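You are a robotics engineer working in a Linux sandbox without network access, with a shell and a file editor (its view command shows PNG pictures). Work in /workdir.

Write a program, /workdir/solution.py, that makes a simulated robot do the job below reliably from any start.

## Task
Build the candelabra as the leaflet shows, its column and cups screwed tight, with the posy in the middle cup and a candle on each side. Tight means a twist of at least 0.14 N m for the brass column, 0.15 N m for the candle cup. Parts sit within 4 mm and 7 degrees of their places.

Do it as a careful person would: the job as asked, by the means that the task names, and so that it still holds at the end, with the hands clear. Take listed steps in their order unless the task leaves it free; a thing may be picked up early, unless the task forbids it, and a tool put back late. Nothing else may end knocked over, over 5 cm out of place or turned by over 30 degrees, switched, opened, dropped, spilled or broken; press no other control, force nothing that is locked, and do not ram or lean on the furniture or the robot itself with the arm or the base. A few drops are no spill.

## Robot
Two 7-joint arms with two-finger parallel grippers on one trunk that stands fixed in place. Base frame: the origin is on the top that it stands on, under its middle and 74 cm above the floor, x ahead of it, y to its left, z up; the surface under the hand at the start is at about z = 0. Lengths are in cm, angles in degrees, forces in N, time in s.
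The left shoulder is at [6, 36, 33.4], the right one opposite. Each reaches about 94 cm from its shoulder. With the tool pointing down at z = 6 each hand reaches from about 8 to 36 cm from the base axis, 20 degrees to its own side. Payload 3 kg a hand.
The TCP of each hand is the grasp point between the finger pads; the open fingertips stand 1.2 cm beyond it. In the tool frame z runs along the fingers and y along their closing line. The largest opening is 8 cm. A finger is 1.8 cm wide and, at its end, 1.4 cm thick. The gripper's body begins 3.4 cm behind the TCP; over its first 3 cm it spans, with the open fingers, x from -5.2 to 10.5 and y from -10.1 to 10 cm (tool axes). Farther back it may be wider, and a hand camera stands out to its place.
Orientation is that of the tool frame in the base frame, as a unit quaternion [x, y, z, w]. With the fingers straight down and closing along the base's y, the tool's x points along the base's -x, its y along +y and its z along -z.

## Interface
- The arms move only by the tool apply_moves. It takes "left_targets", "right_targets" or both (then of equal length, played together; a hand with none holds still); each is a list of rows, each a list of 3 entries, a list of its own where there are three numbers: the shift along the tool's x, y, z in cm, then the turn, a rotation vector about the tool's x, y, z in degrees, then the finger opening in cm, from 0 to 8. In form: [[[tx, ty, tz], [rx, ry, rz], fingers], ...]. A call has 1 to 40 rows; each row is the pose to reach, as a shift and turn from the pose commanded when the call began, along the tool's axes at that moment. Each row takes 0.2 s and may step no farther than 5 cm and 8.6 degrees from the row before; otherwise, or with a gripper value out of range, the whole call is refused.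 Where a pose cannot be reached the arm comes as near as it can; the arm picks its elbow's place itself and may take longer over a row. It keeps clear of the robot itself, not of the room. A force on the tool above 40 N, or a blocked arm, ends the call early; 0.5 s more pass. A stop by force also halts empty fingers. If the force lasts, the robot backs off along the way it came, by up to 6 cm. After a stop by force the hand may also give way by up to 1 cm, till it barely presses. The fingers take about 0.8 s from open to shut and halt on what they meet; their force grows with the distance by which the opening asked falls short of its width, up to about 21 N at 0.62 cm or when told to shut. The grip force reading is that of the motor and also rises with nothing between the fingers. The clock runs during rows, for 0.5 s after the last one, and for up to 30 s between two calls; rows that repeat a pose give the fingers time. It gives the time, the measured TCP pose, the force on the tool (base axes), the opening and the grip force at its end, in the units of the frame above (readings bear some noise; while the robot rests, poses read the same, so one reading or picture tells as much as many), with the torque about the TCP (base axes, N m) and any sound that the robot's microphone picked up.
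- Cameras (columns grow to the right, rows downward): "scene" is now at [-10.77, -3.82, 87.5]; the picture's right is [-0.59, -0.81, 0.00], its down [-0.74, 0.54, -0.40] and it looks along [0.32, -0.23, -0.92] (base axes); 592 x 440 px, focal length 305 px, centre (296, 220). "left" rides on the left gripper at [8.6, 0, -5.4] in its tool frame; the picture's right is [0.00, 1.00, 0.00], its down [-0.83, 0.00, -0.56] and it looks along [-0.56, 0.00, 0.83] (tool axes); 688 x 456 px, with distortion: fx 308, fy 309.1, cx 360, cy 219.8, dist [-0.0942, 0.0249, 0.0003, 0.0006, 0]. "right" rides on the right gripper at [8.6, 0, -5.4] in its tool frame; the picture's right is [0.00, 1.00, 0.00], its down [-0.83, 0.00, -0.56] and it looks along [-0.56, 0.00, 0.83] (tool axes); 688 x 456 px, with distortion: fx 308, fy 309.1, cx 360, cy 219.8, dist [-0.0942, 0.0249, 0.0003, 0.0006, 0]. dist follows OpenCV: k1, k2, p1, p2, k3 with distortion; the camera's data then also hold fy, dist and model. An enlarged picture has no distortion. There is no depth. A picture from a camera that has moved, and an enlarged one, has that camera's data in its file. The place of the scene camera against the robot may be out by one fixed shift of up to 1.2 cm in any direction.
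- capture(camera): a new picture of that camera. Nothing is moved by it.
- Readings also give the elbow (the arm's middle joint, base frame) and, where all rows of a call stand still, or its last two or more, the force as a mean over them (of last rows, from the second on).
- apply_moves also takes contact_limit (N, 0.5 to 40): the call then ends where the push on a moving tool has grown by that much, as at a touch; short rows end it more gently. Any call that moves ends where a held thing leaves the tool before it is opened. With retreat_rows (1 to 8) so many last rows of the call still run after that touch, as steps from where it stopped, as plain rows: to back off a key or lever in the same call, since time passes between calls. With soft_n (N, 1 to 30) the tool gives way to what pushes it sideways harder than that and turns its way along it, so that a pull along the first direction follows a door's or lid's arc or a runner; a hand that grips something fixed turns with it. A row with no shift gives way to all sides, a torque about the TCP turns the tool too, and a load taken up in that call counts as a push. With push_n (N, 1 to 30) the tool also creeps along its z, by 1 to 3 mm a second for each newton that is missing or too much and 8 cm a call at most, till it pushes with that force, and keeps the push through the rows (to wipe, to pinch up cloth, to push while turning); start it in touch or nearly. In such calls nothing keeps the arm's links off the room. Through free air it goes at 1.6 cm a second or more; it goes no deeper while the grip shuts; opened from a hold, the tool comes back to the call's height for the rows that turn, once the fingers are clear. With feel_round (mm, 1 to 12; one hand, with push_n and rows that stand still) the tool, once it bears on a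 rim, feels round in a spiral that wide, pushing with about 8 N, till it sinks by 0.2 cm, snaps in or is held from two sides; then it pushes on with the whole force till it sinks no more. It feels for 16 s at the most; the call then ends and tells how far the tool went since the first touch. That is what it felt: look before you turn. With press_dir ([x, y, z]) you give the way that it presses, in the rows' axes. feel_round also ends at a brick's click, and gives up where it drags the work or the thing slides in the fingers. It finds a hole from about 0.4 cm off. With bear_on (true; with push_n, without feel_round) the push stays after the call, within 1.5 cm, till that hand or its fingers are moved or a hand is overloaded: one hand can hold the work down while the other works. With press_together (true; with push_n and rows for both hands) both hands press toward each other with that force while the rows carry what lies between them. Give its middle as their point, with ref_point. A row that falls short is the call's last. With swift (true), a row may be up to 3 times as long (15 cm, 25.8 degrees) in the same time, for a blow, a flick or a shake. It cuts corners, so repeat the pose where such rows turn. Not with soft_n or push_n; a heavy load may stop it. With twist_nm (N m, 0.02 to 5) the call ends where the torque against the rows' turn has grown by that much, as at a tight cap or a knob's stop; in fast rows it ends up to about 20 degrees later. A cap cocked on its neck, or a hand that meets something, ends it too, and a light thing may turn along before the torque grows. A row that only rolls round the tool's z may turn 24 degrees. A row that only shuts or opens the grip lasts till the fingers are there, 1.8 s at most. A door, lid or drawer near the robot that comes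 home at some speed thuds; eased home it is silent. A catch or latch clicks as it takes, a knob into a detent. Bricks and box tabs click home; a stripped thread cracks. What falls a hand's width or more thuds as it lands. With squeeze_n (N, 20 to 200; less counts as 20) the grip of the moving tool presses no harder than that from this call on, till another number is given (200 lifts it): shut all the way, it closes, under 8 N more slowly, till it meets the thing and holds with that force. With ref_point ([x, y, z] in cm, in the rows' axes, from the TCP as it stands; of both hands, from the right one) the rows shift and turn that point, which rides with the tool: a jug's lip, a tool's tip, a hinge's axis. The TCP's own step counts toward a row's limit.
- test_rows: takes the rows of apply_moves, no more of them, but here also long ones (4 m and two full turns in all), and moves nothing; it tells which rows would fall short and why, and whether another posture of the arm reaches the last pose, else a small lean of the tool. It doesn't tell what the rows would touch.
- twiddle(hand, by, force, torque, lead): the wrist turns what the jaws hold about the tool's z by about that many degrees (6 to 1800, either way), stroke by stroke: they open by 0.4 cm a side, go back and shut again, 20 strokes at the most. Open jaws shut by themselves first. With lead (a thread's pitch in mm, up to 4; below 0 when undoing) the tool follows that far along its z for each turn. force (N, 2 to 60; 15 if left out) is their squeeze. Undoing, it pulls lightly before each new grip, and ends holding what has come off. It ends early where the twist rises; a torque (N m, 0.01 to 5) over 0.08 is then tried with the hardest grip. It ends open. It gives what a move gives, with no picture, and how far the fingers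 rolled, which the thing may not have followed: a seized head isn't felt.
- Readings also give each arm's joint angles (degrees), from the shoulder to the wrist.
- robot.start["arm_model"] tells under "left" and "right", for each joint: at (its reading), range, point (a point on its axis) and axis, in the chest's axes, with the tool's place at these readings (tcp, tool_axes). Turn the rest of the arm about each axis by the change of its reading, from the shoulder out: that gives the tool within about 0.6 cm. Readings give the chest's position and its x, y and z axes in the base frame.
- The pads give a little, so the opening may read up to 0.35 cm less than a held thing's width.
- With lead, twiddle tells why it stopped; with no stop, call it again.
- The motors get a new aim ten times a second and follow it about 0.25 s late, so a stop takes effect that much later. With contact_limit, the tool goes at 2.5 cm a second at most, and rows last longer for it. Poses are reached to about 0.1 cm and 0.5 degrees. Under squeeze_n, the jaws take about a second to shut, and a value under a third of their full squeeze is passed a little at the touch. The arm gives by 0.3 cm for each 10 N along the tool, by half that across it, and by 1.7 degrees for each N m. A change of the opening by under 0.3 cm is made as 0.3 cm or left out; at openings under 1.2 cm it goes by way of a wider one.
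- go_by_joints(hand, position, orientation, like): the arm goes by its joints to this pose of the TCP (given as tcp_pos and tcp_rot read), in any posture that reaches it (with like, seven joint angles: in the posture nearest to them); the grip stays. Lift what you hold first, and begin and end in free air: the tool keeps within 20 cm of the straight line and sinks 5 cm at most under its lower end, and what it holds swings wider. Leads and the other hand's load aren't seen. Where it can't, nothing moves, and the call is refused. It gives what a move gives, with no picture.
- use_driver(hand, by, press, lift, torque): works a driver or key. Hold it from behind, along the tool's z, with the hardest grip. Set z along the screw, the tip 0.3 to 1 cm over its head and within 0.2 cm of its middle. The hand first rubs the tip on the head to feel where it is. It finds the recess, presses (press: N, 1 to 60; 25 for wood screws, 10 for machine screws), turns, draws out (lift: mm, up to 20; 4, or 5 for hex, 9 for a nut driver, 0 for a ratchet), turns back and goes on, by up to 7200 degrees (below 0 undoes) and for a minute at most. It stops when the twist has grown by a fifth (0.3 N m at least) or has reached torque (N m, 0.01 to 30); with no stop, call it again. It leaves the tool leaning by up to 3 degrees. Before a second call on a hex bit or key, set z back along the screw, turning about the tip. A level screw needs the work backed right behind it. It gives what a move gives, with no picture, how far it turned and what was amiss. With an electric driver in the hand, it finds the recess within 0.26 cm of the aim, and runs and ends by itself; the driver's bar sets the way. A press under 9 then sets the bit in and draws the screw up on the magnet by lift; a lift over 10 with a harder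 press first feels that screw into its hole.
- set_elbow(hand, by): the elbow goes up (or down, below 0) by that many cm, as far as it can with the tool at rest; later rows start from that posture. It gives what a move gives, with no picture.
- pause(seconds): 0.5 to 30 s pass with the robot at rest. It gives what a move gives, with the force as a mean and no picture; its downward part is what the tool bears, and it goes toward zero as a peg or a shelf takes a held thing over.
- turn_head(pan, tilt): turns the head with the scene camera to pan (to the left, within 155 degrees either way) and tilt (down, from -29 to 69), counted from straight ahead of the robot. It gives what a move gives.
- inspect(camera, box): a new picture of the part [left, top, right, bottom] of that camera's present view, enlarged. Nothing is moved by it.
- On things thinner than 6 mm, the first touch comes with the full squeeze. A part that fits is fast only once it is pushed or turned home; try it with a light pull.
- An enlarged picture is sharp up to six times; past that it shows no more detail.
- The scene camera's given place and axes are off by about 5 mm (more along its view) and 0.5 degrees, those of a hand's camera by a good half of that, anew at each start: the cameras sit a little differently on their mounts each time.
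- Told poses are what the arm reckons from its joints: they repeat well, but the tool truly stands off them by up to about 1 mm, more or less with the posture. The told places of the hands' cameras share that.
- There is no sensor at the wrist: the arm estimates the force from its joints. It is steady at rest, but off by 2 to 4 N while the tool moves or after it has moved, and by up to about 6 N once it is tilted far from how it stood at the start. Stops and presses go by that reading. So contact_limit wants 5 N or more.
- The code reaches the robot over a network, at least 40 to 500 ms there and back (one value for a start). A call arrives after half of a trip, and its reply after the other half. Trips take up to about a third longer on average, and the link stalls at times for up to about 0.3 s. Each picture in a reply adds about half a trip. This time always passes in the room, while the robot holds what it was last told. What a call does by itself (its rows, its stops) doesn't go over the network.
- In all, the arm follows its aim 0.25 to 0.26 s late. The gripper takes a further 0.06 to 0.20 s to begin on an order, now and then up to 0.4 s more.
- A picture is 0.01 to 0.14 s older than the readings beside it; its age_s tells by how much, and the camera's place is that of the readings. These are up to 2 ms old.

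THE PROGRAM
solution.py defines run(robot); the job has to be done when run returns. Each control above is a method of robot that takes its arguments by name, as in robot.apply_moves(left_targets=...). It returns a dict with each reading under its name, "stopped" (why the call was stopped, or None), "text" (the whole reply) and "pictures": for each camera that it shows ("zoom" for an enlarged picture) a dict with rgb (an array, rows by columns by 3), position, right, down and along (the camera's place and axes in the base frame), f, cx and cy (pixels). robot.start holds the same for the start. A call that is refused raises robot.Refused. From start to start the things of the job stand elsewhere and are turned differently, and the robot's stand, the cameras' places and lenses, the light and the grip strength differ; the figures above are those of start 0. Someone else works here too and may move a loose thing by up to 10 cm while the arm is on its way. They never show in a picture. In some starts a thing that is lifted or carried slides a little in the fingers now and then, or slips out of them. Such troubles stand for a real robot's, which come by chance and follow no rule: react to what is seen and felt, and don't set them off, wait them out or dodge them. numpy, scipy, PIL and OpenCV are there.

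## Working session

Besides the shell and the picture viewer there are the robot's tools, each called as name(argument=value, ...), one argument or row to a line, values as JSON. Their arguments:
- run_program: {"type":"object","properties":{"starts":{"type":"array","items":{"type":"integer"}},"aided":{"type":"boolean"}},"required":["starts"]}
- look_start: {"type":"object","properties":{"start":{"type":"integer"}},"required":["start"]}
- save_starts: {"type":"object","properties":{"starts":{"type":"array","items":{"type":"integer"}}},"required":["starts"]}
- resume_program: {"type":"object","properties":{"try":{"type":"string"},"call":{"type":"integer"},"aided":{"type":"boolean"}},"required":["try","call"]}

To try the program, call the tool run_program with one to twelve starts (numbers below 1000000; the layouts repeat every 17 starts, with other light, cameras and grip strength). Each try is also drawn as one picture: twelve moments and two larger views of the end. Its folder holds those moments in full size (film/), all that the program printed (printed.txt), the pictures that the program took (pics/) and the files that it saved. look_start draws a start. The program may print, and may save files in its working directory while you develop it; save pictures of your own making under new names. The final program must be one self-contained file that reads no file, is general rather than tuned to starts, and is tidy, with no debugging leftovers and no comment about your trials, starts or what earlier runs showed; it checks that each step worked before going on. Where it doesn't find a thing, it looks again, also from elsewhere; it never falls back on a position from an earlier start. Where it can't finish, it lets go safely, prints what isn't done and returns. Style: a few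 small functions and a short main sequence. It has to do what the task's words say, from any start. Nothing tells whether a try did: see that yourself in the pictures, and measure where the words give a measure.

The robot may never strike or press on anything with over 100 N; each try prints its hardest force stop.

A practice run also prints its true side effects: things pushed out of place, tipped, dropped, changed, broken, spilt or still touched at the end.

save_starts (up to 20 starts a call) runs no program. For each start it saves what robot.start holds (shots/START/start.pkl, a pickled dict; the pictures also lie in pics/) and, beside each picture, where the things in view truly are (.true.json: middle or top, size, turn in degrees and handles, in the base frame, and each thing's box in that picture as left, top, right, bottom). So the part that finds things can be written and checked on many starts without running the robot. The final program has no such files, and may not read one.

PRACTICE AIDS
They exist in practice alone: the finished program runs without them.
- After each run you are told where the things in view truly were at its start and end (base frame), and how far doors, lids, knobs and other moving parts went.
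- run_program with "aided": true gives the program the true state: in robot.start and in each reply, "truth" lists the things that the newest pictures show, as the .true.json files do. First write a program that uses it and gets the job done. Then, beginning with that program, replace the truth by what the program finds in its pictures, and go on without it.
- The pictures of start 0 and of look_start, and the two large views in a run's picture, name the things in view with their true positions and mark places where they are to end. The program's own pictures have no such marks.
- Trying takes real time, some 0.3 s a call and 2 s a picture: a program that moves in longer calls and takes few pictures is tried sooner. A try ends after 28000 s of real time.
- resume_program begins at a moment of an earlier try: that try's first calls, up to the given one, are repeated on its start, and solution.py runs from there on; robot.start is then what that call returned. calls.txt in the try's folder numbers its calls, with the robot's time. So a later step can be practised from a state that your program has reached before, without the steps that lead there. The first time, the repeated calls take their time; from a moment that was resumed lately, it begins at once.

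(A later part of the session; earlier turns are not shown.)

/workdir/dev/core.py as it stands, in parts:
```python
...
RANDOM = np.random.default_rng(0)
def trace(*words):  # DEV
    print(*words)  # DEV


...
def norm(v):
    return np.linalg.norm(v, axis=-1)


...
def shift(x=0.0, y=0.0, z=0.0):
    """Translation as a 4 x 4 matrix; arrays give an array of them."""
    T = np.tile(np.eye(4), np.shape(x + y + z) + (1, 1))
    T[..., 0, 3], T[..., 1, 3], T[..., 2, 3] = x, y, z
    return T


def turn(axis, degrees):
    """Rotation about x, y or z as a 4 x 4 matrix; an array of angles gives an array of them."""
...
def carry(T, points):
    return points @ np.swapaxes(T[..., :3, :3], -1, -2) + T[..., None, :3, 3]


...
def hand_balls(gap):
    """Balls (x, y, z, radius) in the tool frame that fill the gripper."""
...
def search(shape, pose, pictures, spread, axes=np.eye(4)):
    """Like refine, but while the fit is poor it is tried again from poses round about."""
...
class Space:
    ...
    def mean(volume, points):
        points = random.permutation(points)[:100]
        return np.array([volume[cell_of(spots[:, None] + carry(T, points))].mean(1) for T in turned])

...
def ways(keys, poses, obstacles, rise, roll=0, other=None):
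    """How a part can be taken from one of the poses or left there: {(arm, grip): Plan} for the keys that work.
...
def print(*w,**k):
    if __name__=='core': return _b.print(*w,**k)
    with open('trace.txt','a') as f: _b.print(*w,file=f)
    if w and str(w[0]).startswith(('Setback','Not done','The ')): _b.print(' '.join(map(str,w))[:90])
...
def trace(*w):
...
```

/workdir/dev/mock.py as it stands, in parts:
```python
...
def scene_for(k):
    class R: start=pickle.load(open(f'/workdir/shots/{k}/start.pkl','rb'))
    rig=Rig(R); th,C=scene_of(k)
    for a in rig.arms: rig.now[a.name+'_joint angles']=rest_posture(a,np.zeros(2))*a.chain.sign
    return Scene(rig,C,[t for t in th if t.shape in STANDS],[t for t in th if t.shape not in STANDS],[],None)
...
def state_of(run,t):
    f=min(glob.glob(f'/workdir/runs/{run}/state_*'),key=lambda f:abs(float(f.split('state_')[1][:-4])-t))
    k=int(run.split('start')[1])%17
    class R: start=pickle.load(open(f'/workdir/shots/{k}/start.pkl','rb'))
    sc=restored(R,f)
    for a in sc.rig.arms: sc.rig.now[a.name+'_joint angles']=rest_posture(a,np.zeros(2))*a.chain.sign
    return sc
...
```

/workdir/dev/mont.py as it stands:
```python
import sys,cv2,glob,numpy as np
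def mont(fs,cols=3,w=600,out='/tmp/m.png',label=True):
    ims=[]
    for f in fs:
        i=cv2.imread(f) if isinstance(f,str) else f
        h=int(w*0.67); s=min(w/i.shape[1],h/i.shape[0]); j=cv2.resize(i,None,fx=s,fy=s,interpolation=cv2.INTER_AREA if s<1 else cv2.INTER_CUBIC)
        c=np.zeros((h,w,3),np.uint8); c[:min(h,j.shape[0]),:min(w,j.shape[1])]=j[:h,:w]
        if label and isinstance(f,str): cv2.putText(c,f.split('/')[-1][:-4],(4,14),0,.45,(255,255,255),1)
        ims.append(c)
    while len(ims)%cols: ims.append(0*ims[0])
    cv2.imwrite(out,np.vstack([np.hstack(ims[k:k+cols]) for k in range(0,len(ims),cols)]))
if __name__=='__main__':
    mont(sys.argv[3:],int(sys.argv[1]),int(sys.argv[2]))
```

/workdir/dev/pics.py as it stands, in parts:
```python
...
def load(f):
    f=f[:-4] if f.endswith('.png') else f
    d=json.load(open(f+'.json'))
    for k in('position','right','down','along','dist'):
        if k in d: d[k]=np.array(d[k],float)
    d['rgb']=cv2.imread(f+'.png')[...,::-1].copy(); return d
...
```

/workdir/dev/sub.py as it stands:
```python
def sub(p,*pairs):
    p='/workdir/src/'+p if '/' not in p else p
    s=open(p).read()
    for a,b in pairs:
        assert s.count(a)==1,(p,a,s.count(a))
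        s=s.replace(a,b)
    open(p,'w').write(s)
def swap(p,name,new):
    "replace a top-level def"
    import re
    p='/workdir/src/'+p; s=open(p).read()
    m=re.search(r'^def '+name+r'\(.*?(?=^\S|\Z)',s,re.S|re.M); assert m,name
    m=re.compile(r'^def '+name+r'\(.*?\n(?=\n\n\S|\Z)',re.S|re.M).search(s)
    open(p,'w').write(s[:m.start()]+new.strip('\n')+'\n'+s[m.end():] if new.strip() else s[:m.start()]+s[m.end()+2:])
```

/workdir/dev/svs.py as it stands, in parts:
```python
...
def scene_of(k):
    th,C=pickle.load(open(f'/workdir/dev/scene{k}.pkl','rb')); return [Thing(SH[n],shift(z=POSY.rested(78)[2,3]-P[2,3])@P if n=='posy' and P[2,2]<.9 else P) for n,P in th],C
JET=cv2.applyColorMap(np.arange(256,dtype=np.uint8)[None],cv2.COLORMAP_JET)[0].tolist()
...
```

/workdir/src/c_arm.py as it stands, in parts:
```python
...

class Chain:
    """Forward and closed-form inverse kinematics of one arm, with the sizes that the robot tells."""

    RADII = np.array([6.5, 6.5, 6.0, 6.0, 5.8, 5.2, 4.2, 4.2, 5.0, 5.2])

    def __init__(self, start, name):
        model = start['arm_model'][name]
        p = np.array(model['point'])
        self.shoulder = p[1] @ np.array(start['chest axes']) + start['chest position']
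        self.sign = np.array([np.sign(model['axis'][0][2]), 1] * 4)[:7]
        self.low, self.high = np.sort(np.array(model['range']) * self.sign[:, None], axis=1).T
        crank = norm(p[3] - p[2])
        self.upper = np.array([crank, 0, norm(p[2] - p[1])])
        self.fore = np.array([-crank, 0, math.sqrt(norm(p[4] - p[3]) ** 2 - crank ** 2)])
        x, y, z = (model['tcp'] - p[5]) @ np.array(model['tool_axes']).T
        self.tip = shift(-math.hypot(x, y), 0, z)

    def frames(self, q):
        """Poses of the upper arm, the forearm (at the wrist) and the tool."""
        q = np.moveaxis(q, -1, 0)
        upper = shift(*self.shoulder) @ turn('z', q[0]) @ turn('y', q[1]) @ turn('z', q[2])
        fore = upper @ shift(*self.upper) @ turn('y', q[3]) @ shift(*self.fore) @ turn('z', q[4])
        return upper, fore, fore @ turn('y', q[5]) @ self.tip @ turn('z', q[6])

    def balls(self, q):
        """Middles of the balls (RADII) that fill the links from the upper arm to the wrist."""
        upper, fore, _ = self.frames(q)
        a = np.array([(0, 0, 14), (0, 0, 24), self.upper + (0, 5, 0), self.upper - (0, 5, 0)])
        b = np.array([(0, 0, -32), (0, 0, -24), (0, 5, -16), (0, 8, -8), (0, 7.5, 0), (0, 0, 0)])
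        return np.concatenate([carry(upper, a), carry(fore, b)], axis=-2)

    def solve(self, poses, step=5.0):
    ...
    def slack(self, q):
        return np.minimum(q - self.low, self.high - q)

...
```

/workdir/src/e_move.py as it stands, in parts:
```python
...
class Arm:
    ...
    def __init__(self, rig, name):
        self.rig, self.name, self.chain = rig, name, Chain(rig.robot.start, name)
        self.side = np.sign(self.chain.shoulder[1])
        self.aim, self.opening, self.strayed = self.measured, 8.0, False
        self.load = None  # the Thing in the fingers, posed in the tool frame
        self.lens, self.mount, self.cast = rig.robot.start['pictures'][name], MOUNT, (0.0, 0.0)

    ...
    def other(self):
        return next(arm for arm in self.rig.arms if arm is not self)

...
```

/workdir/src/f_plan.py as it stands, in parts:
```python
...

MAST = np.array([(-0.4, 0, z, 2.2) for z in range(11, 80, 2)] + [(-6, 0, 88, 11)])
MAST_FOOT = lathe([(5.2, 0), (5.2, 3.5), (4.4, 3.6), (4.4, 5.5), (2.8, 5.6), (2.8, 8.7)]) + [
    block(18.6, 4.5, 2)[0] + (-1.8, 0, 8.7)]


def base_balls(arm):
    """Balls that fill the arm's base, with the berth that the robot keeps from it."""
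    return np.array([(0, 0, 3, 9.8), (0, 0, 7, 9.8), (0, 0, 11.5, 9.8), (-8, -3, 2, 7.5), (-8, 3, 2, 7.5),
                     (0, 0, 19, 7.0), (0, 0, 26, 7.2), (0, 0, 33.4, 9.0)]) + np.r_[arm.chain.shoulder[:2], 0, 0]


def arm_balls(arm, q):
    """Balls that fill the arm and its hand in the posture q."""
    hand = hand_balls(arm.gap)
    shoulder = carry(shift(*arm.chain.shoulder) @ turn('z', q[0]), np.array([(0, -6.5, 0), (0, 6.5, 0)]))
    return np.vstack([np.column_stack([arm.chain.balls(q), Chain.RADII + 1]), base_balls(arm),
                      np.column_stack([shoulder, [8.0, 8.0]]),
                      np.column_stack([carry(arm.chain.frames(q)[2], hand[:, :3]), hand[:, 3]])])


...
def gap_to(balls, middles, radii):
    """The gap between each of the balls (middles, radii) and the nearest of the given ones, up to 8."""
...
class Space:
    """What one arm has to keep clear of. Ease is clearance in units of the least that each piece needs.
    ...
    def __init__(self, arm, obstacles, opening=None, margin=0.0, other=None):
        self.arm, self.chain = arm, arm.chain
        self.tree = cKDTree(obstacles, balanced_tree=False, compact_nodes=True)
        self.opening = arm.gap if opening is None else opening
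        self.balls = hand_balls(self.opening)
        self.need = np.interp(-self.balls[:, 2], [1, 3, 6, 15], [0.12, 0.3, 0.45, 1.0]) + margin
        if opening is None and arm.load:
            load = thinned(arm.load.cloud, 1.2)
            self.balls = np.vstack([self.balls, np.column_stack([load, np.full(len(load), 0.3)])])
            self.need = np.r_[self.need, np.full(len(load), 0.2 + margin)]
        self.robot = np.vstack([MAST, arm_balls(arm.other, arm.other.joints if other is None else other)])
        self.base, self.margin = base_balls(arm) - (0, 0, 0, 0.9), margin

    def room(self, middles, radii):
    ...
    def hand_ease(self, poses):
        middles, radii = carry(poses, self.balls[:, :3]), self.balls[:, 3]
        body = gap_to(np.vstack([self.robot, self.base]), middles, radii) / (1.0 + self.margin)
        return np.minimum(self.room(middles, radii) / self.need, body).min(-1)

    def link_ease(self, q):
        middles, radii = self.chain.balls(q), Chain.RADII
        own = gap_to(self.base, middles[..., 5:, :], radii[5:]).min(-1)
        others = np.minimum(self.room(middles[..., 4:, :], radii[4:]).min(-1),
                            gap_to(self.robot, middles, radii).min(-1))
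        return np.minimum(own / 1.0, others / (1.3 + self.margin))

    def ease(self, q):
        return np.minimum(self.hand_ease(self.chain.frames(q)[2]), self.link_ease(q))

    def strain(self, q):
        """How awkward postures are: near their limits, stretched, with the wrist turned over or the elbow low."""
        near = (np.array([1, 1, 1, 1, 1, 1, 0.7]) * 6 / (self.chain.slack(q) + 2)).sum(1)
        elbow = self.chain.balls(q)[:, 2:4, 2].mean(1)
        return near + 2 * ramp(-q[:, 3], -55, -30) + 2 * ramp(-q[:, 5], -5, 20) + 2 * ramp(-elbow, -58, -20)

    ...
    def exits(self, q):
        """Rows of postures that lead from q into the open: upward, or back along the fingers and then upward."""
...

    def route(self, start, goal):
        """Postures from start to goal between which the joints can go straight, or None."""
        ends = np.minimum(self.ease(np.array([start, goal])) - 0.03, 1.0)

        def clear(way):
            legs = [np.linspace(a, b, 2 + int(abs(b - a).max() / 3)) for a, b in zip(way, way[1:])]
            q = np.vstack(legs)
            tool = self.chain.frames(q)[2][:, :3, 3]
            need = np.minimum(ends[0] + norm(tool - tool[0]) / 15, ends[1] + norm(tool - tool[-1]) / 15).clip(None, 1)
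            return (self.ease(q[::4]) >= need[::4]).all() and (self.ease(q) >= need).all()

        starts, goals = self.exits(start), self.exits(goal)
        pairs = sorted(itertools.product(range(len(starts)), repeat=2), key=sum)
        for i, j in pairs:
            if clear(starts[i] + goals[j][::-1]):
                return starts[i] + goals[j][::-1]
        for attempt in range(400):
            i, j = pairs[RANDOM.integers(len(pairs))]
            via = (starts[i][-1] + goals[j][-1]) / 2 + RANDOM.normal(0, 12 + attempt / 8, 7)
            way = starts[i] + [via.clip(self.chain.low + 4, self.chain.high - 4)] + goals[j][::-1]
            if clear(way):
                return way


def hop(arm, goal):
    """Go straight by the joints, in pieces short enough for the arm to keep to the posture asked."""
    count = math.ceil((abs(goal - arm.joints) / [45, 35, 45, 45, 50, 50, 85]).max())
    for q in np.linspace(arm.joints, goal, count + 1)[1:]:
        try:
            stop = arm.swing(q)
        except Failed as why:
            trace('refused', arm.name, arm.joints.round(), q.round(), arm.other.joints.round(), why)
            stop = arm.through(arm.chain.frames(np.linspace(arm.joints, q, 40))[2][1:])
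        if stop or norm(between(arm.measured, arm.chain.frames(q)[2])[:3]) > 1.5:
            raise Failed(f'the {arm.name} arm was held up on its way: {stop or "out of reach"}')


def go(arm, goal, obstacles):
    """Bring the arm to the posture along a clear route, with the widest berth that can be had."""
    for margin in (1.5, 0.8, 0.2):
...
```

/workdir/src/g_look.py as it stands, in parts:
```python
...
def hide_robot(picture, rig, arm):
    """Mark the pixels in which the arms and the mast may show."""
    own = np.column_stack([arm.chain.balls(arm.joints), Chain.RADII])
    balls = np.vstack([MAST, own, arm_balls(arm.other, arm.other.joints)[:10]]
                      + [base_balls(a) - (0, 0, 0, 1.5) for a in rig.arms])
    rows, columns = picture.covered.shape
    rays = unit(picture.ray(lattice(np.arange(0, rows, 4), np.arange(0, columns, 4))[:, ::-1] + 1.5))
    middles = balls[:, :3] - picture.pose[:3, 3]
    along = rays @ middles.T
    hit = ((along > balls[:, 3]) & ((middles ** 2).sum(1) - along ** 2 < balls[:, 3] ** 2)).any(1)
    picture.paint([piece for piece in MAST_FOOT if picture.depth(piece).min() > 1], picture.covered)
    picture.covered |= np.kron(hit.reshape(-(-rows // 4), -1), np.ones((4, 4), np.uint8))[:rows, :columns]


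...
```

```bash
cd /workdir && cp -r src dev/src_035 && cat > /tmp/e1.py <<'E'
import sys; sys.path.insert(0,'/workdir/dev')
from sub import *
sub('src/c_arm.py',
("    RADII = np.array([6.5, 6.5, 6.0, 6.0, 5.8, 5.2, 4.2, 4.2, 5.0, 5.2])\n",
 "    RADII = np.array([6.7, 6.7, 6.7, 6.7, 6.5, 6.5, 6.0, 6.0, 5.8, 5.2, 4.2, 4.2, 5.0, 5.3])\n"
 "    SHOULDER, ELBOW, FOREARM, BEYOND = slice(0, 4), slice(6, 8), slice(9, None), slice(6, None)\n"),
("        self.sign = np.array(","        self.side = np.sign(self.shoulder[1])  # the arms are mirror images\n        self.sign = np.array("),
('''        """Middles of the balls (RADII) that fill the links from the upper arm to the wrist."""
        upper, fore, _ = self.frames(q)
        a = np.array([(0, 0, 14), (0, 0, 24), self.upper + (0, 5, 0), self.upper - (0, 5, 0)])
        b = np.array([(0, 0, -32), (0, 0, -24), (0, 5, -16), (0, 8, -8), (0, 7.5, 0), (0, 0, 0)])
        return np.concatenate([carry(upper, a), carry(fore, b)], axis=-2)
''','''        """Middles of the balls (RADII) that fill the links from the shoulder to the wrist."""
        swung, (upper, fore, _) = shift(*self.shoulder) @ turn('z', q[..., 0]), self.frames(q)
        links = [(swung, [(0, 8, -1.5), (0, -7.6, 0.5), (0, 4.6, -6.2)]), (swung @ turn('y', q[..., 1]), [(0, 4.7, 4.7)]),
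                 (upper, [(0, 0, 14), (0, 0, 24), self.upper + (0, 5, 0), self.upper - (0, 5, 0)]),
                 (fore, [(0, 0, -32), (0, 0, -24), (0, -5.5, -16), (0, -8, -8), (0, -7.5, 0), (0, 0, 0)])]
        return np.concatenate([carry(pose, np.array(balls) * [1, self.side, 1]) for pose, balls in links], axis=-2)
'''))
sub('src/e_move.py',("        self.side = np.sign(self.chain.shoulder[1])\n","        self.side = self.chain.side\n"))
sub('src/f_plan.py',
("MAST = np.array([(-0.4, 0, z, 2.2) for z in range(11, 80, 2)] + [(-6, 0, 88, 11)])",
 "MAST = np.array([(1.3 - 0.19 * z, 0, z, 2.0) for z in range(9, 80, 2)] + [(-12, 0, 88, 11)])\nPEDESTAL = np.array([(0, 0, 2.3, 5.8), (0, 0, 5.8, 4.1)])"),
('''    return np.array([(0, 0, 3, 9.8), (0, 0, 7, 9.8), (0, 0, 11.5, 9.8), (-8, -3, 2, 7.5), (-8, 3, 2, 7.5),
                     (0, 0, 19, 7.0), (0, 0, 26, 7.2), (0, 0, 33.4, 9.0)]) + np.r_[arm.chain.shoulder[:2], 0, 0]''',
'''    return np.array([(0, 0, 3, 9.6), (0, 0, 7, 9.6), (0, 0, 11.4, 9.8), (-9.5, -2.3, 6, 7.3), (-9.5, 2.3, 6, 7.3),
                     (0, 0, 18, 7.4), (0, 0, 25.3, 7.0)]) + np.r_[arm.chain.shoulder[:2], 0, 0]'''),
('''    shoulder = carry(shift(*arm.chain.shoulder) @ turn('z', q[0]), np.array([(0, -6.5, 0), (0, 6.5, 0)]))
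    return np.vstack([np.column_stack([arm.chain.balls(q), Chain.RADII + 1]), base_balls(arm),
                      np.column_stack([shoulder, [8.0, 8.0]]),
''','''    return np.vstack([np.column_stack([arm.chain.balls(q), Chain.RADII + 1]), base_balls(arm),
'''),
('''        self.robot = np.vstack([MAST, arm_balls(arm.other, arm.other.joints if other is None else other)])
        self.base, self.margin = base_balls(arm) - (0, 0, 0, 0.9), margin
''','''        self.robot = np.vstack([MAST, PEDESTAL, arm_balls(arm.other, arm.other.joints if other is None else other)])
        self.base, self.margin, self.berth = base_balls(arm), margin, np.interp(margin, [-0.06, 0, 1.5], [0.7, 1.2, 2.2])
'''),
("middles, radii) / (1.0 + self.margin)","middles, radii) / self.berth"),
('''        middles, radii = self.chain.balls(q), Chain.RADII
        own = gap_to(self.base, middles[..., 5:, :], radii[5:]).min(-1)
        others = np.minimum(self.room(middles[..., 4:, :], radii[4:]).min(-1),
                            gap_to(self.robot, middles, radii).min(-1))
        return np.minimum(own / 1.0, others / (1.3 + self.margin))
''','''        middles, radii, hand = self.chain.balls(q), Chain.RADII, self.balls[PALM]
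        outer = np.concatenate([middles[..., Chain.FOREARM, :], carry(self.chain.frames(q)[2], hand[:, :3])], axis=-2)
        sizes = np.r_[radii[Chain.FOREARM], hand[:, 3]]
        folded = norm(outer[..., None, :] - middles[..., None, Chain.SHOULDER, :]) - sizes[:, None] - radii[Chain.SHOULDER]
        body = [folded.min((-2, -1)), gap_to(self.robot, middles, radii).min(-1),
                gap_to(self.base, middles[..., Chain.FOREARM, :], radii[Chain.FOREARM]).min(-1)]
        room = self.room(middles[..., Chain.BEYOND, :], radii[Chain.BEYOND]).min(-1)
        return np.minimum(np.min(body, axis=0) / self.berth, room / (1.3 + self.margin))
'''),
("self.chain.balls(q)[:, 2:4, 2]","self.chain.balls(q)[:, Chain.ELBOW, 2]"))
sub('src/c_arm.py',("class Chain:","PALM = [20, 24, 28, 29, 33, 34, 35, 41, 42, 43]  # the outermost of those balls behind the fingers\n\n\nclass Chain:"))
s=open('src/f_plan.py').read()
a=s.index("    def route(self"); b=s.index("def hop(")
s=s[:a]+'''    def route(self, start, goal):
        """Postures from start to goal between which the joints can go straight, or None.

        Ways are grown from both ends till they meet. Near an end, as little room as there is at that end will do.
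        """
        ends = np.array([start, goal])
        tight, tools = np.minimum(self.ease(ends) - 0.03, 1.0), self.chain.frames(ends)[2][:, :3, 3]

        def clear(way):
            q = np.vstack([np.linspace(a, b, 2 + int(abs(b - a).max() / 3)) for a, b in zip(way, way[1:] or way)])
            away = norm(self.chain.frames(q)[2][:, None, :3, 3] - tools) + 0.1 * abs(q[:, None] - ends).max(-1)
            need = (tight + away / 18).min(1).clip(None, 1)
            return (self.ease(q[::4]) >= need[::4]).all() and (self.ease(q) >= need).all()

        def nearest(ways, q):
            return ways[np.argmin(norm((np.array([way[-1] for way in ways]) - q) * LEVERS))]

        def shortened(way):
            jump = next(k for k in range(len(way) - 1, 0, -1) if k == 1 or clear([way[0], way[k]]))
            return way[:1] + (shortened(way[jump:]) if jump < len(way) - 1 else way[-1:])

        if tight[1] < 0.1:
            return None
        trees = [[way for way in self.exits(q) if clear(way)] for q in ends]
        for out, back in sorted(itertools.product(*trees), key=lambda pair: len(pair[0] + pair[1])):
            if clear([out[-1], back[-1]]):
                return out + back[::-1]
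        for attempt in range(700):
            own, far = trees[attempt % 2], trees[1 - attempt % 2]
            aim = start + RANDOM.random() * (goal - start) + RANDOM.normal(0, 15 + attempt / 15, 7)
            way = nearest(own, aim)
            step = way[-1] + (aim - way[-1]) * min(1, RANDOM.uniform(8, 40) / norm((aim - way[-1]) * LEVERS))
            if self.chain.slack(step).min() > 3 and clear([way[-1], step]):
                own.append(way + [step])
                if clear([step, nearest(far, step)[-1]]):
                    return shortened((own[-1] + nearest(far, step)[::-1])[::1 - 2 * (attempt % 2)])


'''+s[b:]
s=s.replace("def base_balls(arm):","LEVERS = np.array([1, 1, 0.8, 0.8, 0.5, 0.5, 0.3])  # how much each joint moves the hand\n\n\ndef base_balls(arm):").replace("(-1.8, 0, 8.7)]\n\n\nLEVERS","(-1.8, 0, 8.7)]\nLEVERS")
open('src/f_plan.py','w').write(s)
sub('src/g_look.py',
("np.vstack([MAST, own, arm_balls(arm.other, arm.other.joints)[:10]]","np.vstack([MAST + (-0.5, 0, 0, 0.6), own, arm_balls(arm.other, arm.other.joints)[:len(own)]]"),
)
E
python3 /tmp/e1.py && ./build && cat > /tmp/pk.py <<'E'
from mock import *
import re
H=pickle.load(open('/tmp/hops.pkl','rb')); SC={k:scene_for(k%17) for k in {e['k'] for e in H}}
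far=np.array([[0,0,-100.]]); g=[]
for e in H:
    a=SC[e['k']].rig.arms[e['arm']=='right']; sp=Space(a,far,e['gap'],other=e['other']); sp.room=lambda m,r:np.full(m.shape[:-1],50.)
    g.append(sp.ease(np.linspace(e['q'],e['goal'],9)[3:]).min())
g=np.array(g); r=np.array([bool(e['refused']) for e in H]); miss=np.array([e['miss']>1.5 for e in H]); E=[-9,0,.3,.6,1,1.3,1.6,2,3,99]
print(' '.join('%g:%d/%d/%d'%(lo,(r&miss)[m].sum(),r[m].sum(),m.sum()) for lo,hi in zip(E,E[1:]) for m in [(g>=lo)&(g<hi)]))
for f in glob.glob('/workdir/runs/035_*/trace.txt'):
    k=int(f.split('start')[1].split('/')[0]); sc=scene_for(k); out=[]
    for l in open(f):
        m=re.search(r'refused (left|right) \[(.*?)\] \[(.*?)\] \[(.*?)\]',l)
        if m:
            q,goal,o=[np.array(x.split(),float) for x in m.groups()[1:]]; a=sc.rig.arms[m.group(1)=='right']
            sp=Space(a,far,4,other=o); sp.room=lambda m,r:np.full(m.shape[:-1],50.)
            out.append('%s %.1f'%(l[1:6].strip(),sp.ease(np.linspace(q,goal,12)[2:]).min()))
    print(k,out)
E
./py /tmp/pk.py
```

```text
-9:142/243/310 0:7/27/74 0.3:5/10/73 0.6:1/6/91 1:0/7/80 1.3:2/5/83 1.6:1/1/97 2:0/0/281 3:0/0/919
13 ['548 1.4']
12 ['122 6.7', '126 2.6', '1201 -1.0', '1211 -1.2', '1214 -1.3']
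0 ['586 -2.7', '590 -3.3', '1399 6.7', '1427 6.7', '1518 6.7', '1648 -0.4', '1719 -2.0', '1724 -2.6', '1728 3.8']
7 ['510 6.7', '862 6.7', '1640 -0.6', '1644 -1.1', '1647 -1.6']
3 ['263 0.3', '550 -0.3', '666 -0.8', '677 -0.1', '826 -0.3', '832 -1.7']
9 []
```

```bash
cd /workdir && cat > /tmp/pl.py <<'E'
from mock import *
import re
for f in glob.glob('/workdir/runs/03[2345]_*/trace.txt'):
    k=int(f.split('start')[1].split('/')[0]); sc=scene_for(k%17); out=[]
    for l in open(f):
        m=re.search(r'refused (left|right) \[(.*?)\] \[(.*?)\] \[(.*?)\]',l)
        if m:
            q,goal,o=[np.array(x.split(),float) for x in m.groups()[1:]]; a=sc.rig.arms[m.group(1)=='right']
            sp=Space(a,np.array([[0,0,-100.]]),4,other=o); sp.room=lambda m,r:np.full(m.shape[:-1],50.)
            w=np.linspace(q,goal,12); T=a.chain.frames(w)[2]; p=T[:,:3,3]
            if sp.ease(w[2:]).min()>2: print(k,l[1:6],a.name[0],q.astype(int),goal.astype(int),p[0].round(),p[-1].round(),'sink %.1f'%(min(p[0,2],p[-1,2])-p[:,2].min()),l.split('refused:')[-1][:25].strip())
H=pickle.load(open('/tmp/hops.pkl','rb'))
G=np.array([e['goal'] for e in H]); S=np.array([e['q'] for e in H]); r=np.array([bool(e['refused']) for e in H]); print((abs(G[:,1])<3).sum(),r[abs(G[:,1])<3].mean(),(abs(S[:,1])<3).sum(),r[abs(S[:,1])<3].mean())
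E
./py /tmp/pl.py
```

```text
12   122 r [ 65   2 -11 144  76  12  26] [ 66 -24 -37 154 103  -9  14] [39.  3. 20.] [ 47. -23.  27.] sink 0.0 it found no way there; n
12   126 r [ 54 -22 -25 157  91  -5  29] [ 63 -49 -57 164 129 -31   4] [ 48. -23.  27.] [ 33. -35.  20.] sink 0.0 it found no way there; n
0  1399 r [ -16   -2   65  134   -4   66 -119] [ -45   30  102  117  -31   73 -143] [35. -4. 22.] [43.  2. 36.] sink 0.0 it found no way there; n
0  1427 r [ -53   12   89  103  -29   94 -111] [-61  -8  73  92 -28 110 -80] [ 54. -16.  42.] [ 53. -34.  55.] sink 0.0 it found no way there; n
0  1518 r [ -34    5   62  117  -25   90 -107] [ -47   26  108  104  -25   85 -146] [ 50. -22.  32.] [43.  3. 46.] sink 0.0 it found no way there; n
0  1728 l [  59   23 -105  131   26   58   87] [ 69   2 -70 132  17  69  43] [43.  2. 29.] [50. 40. 23.] sink 0.6 it found no way there; n
7   510 r [-62   3  36 107  40 126 -69] [-49  25  87 135  81 123 -93] [ 46. -40.  46.] [25. -1. 51.] sink 1.8 it found no way there; n
7   862 r [-45  14  87 124 -25  86 -52] [-59 -13  62 109  -8 104 -32] [ 43. -13.  27.] [ 49. -35.  43.] sink 0.0 it found no way there; n
100 0.11 111 0.2072072072072072
```

```bash
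cd /workdir && cat > /tmp/pl.py <<'E'
from mock import *
import re
for f in glob.glob('/workdir/runs/035_*/trace.txt'):
    run=f.split('/')[-2]; k=int(run.split('start')[1])
    for l in open(f):
        m=re.search(r'refused (left|right) \[(.*?)\] \[(.*?)\] \[(.*?)\]',l)
        if m:
            sc=state_of(run,float(l[1:6])-10)
            q,goal,o=[np.array(x.split(),float) for x in m.groups()[1:]]; a=sc.rig.arms[m.group(1)=='right']
            sp=Space(a,np.array([[0,0,-100.]]),4,other=o); sp.room=lambda m,r:np.full(m.shape[:-1],50.)
            w=np.linspace(q,goal,12); T=a.chain.frames(w)[2]
            if sp.ease(w[2:]).min()>2:
                hb=hand_balls(4); M=np.concatenate([carry(T,hb[:,:3]),a.chain.balls(w)],1); R=np.r_[hb[:,3],Chain.RADII]
                d=cKDTree(sc.clutter).query(M)[0]-R; i=np.unravel_index(d.argmin(),d.shape); j=np.unravel_index((M[...,0]+R).argmax(),d.shape)
                print(k,l[1:6],a.name[0],'max x %.0f'%(M[...,0]+R).max(),M[j].round(),'clutter gap %.1f'%d.min(),i,M[i].round(),'things %.1f'%(cKDTree(np.vstack([t.cloud for t in sc.things])).query(M)[0]-R).min(), 'slack',a.chain.slack(w).min().round())
E
./py /tmp/pl.py; grep go_by runs/035_start7/calls.txt | head -3 | cut -c1-300; python3 dev/mont.py 3 500 runs/035_start0/film/0[0789]* runs/035_start7/film/00* runs/035_start12/film/01*
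```

```text
12   122 r max x 54 [ 52. -18.  36.] clutter gap 9.5 (np.int64(9), np.int64(17)) [ 51. -19.  28.] things 11.1 slack 20.0
12   126 r max x 53 [ 51. -26.  36.] clutter gap 9.8 (np.int64(0), np.int64(17)) [ 51. -24.  28.] things 13.5 slack 2.0
0  1399 r max x 53 [51.  6. 43.] clutter gap 9.9 (np.int64(3), np.int64(20)) [36.  8. 26.] things 3.2 slack 40.0
0  1427 r max x 66 [ 63. -24.  55.] clutter gap 12.7 (np.int64(0), np.int64(15)) [ 56. -15.  40.] things 21.8 slack 69.0
0  1518 r max x 62 [ 60. -20.  38.] clutter gap 2.5 (np.int64(0), np.int64(20)) [ 56. -14.  32.] things 17.1 slack 56.0
0  1728 l max x 63 [58. 34. 45.] clutter gap -1.9 (np.int64(8), np.int64(27)) [58. 29. 26.] things 6.1 slack 42.0
7   510 r max x 66 [ 61. -45.  46.] clutter gap 9.4 (np.int64(9), np.int64(43)) [ 51. -14.  37.] things 19.7 slack 39.0
7   862 r max x 65 [ 60. -25.  62.] clutter gap 6.3 (np.int64(1), np.int64(20)) [ 53. -12.  30.] things 14.0 slack 50.0
9 8.8 s go_by_joints
10 10.8 s go_by_joints
11 13.7 s go_by_joints
```

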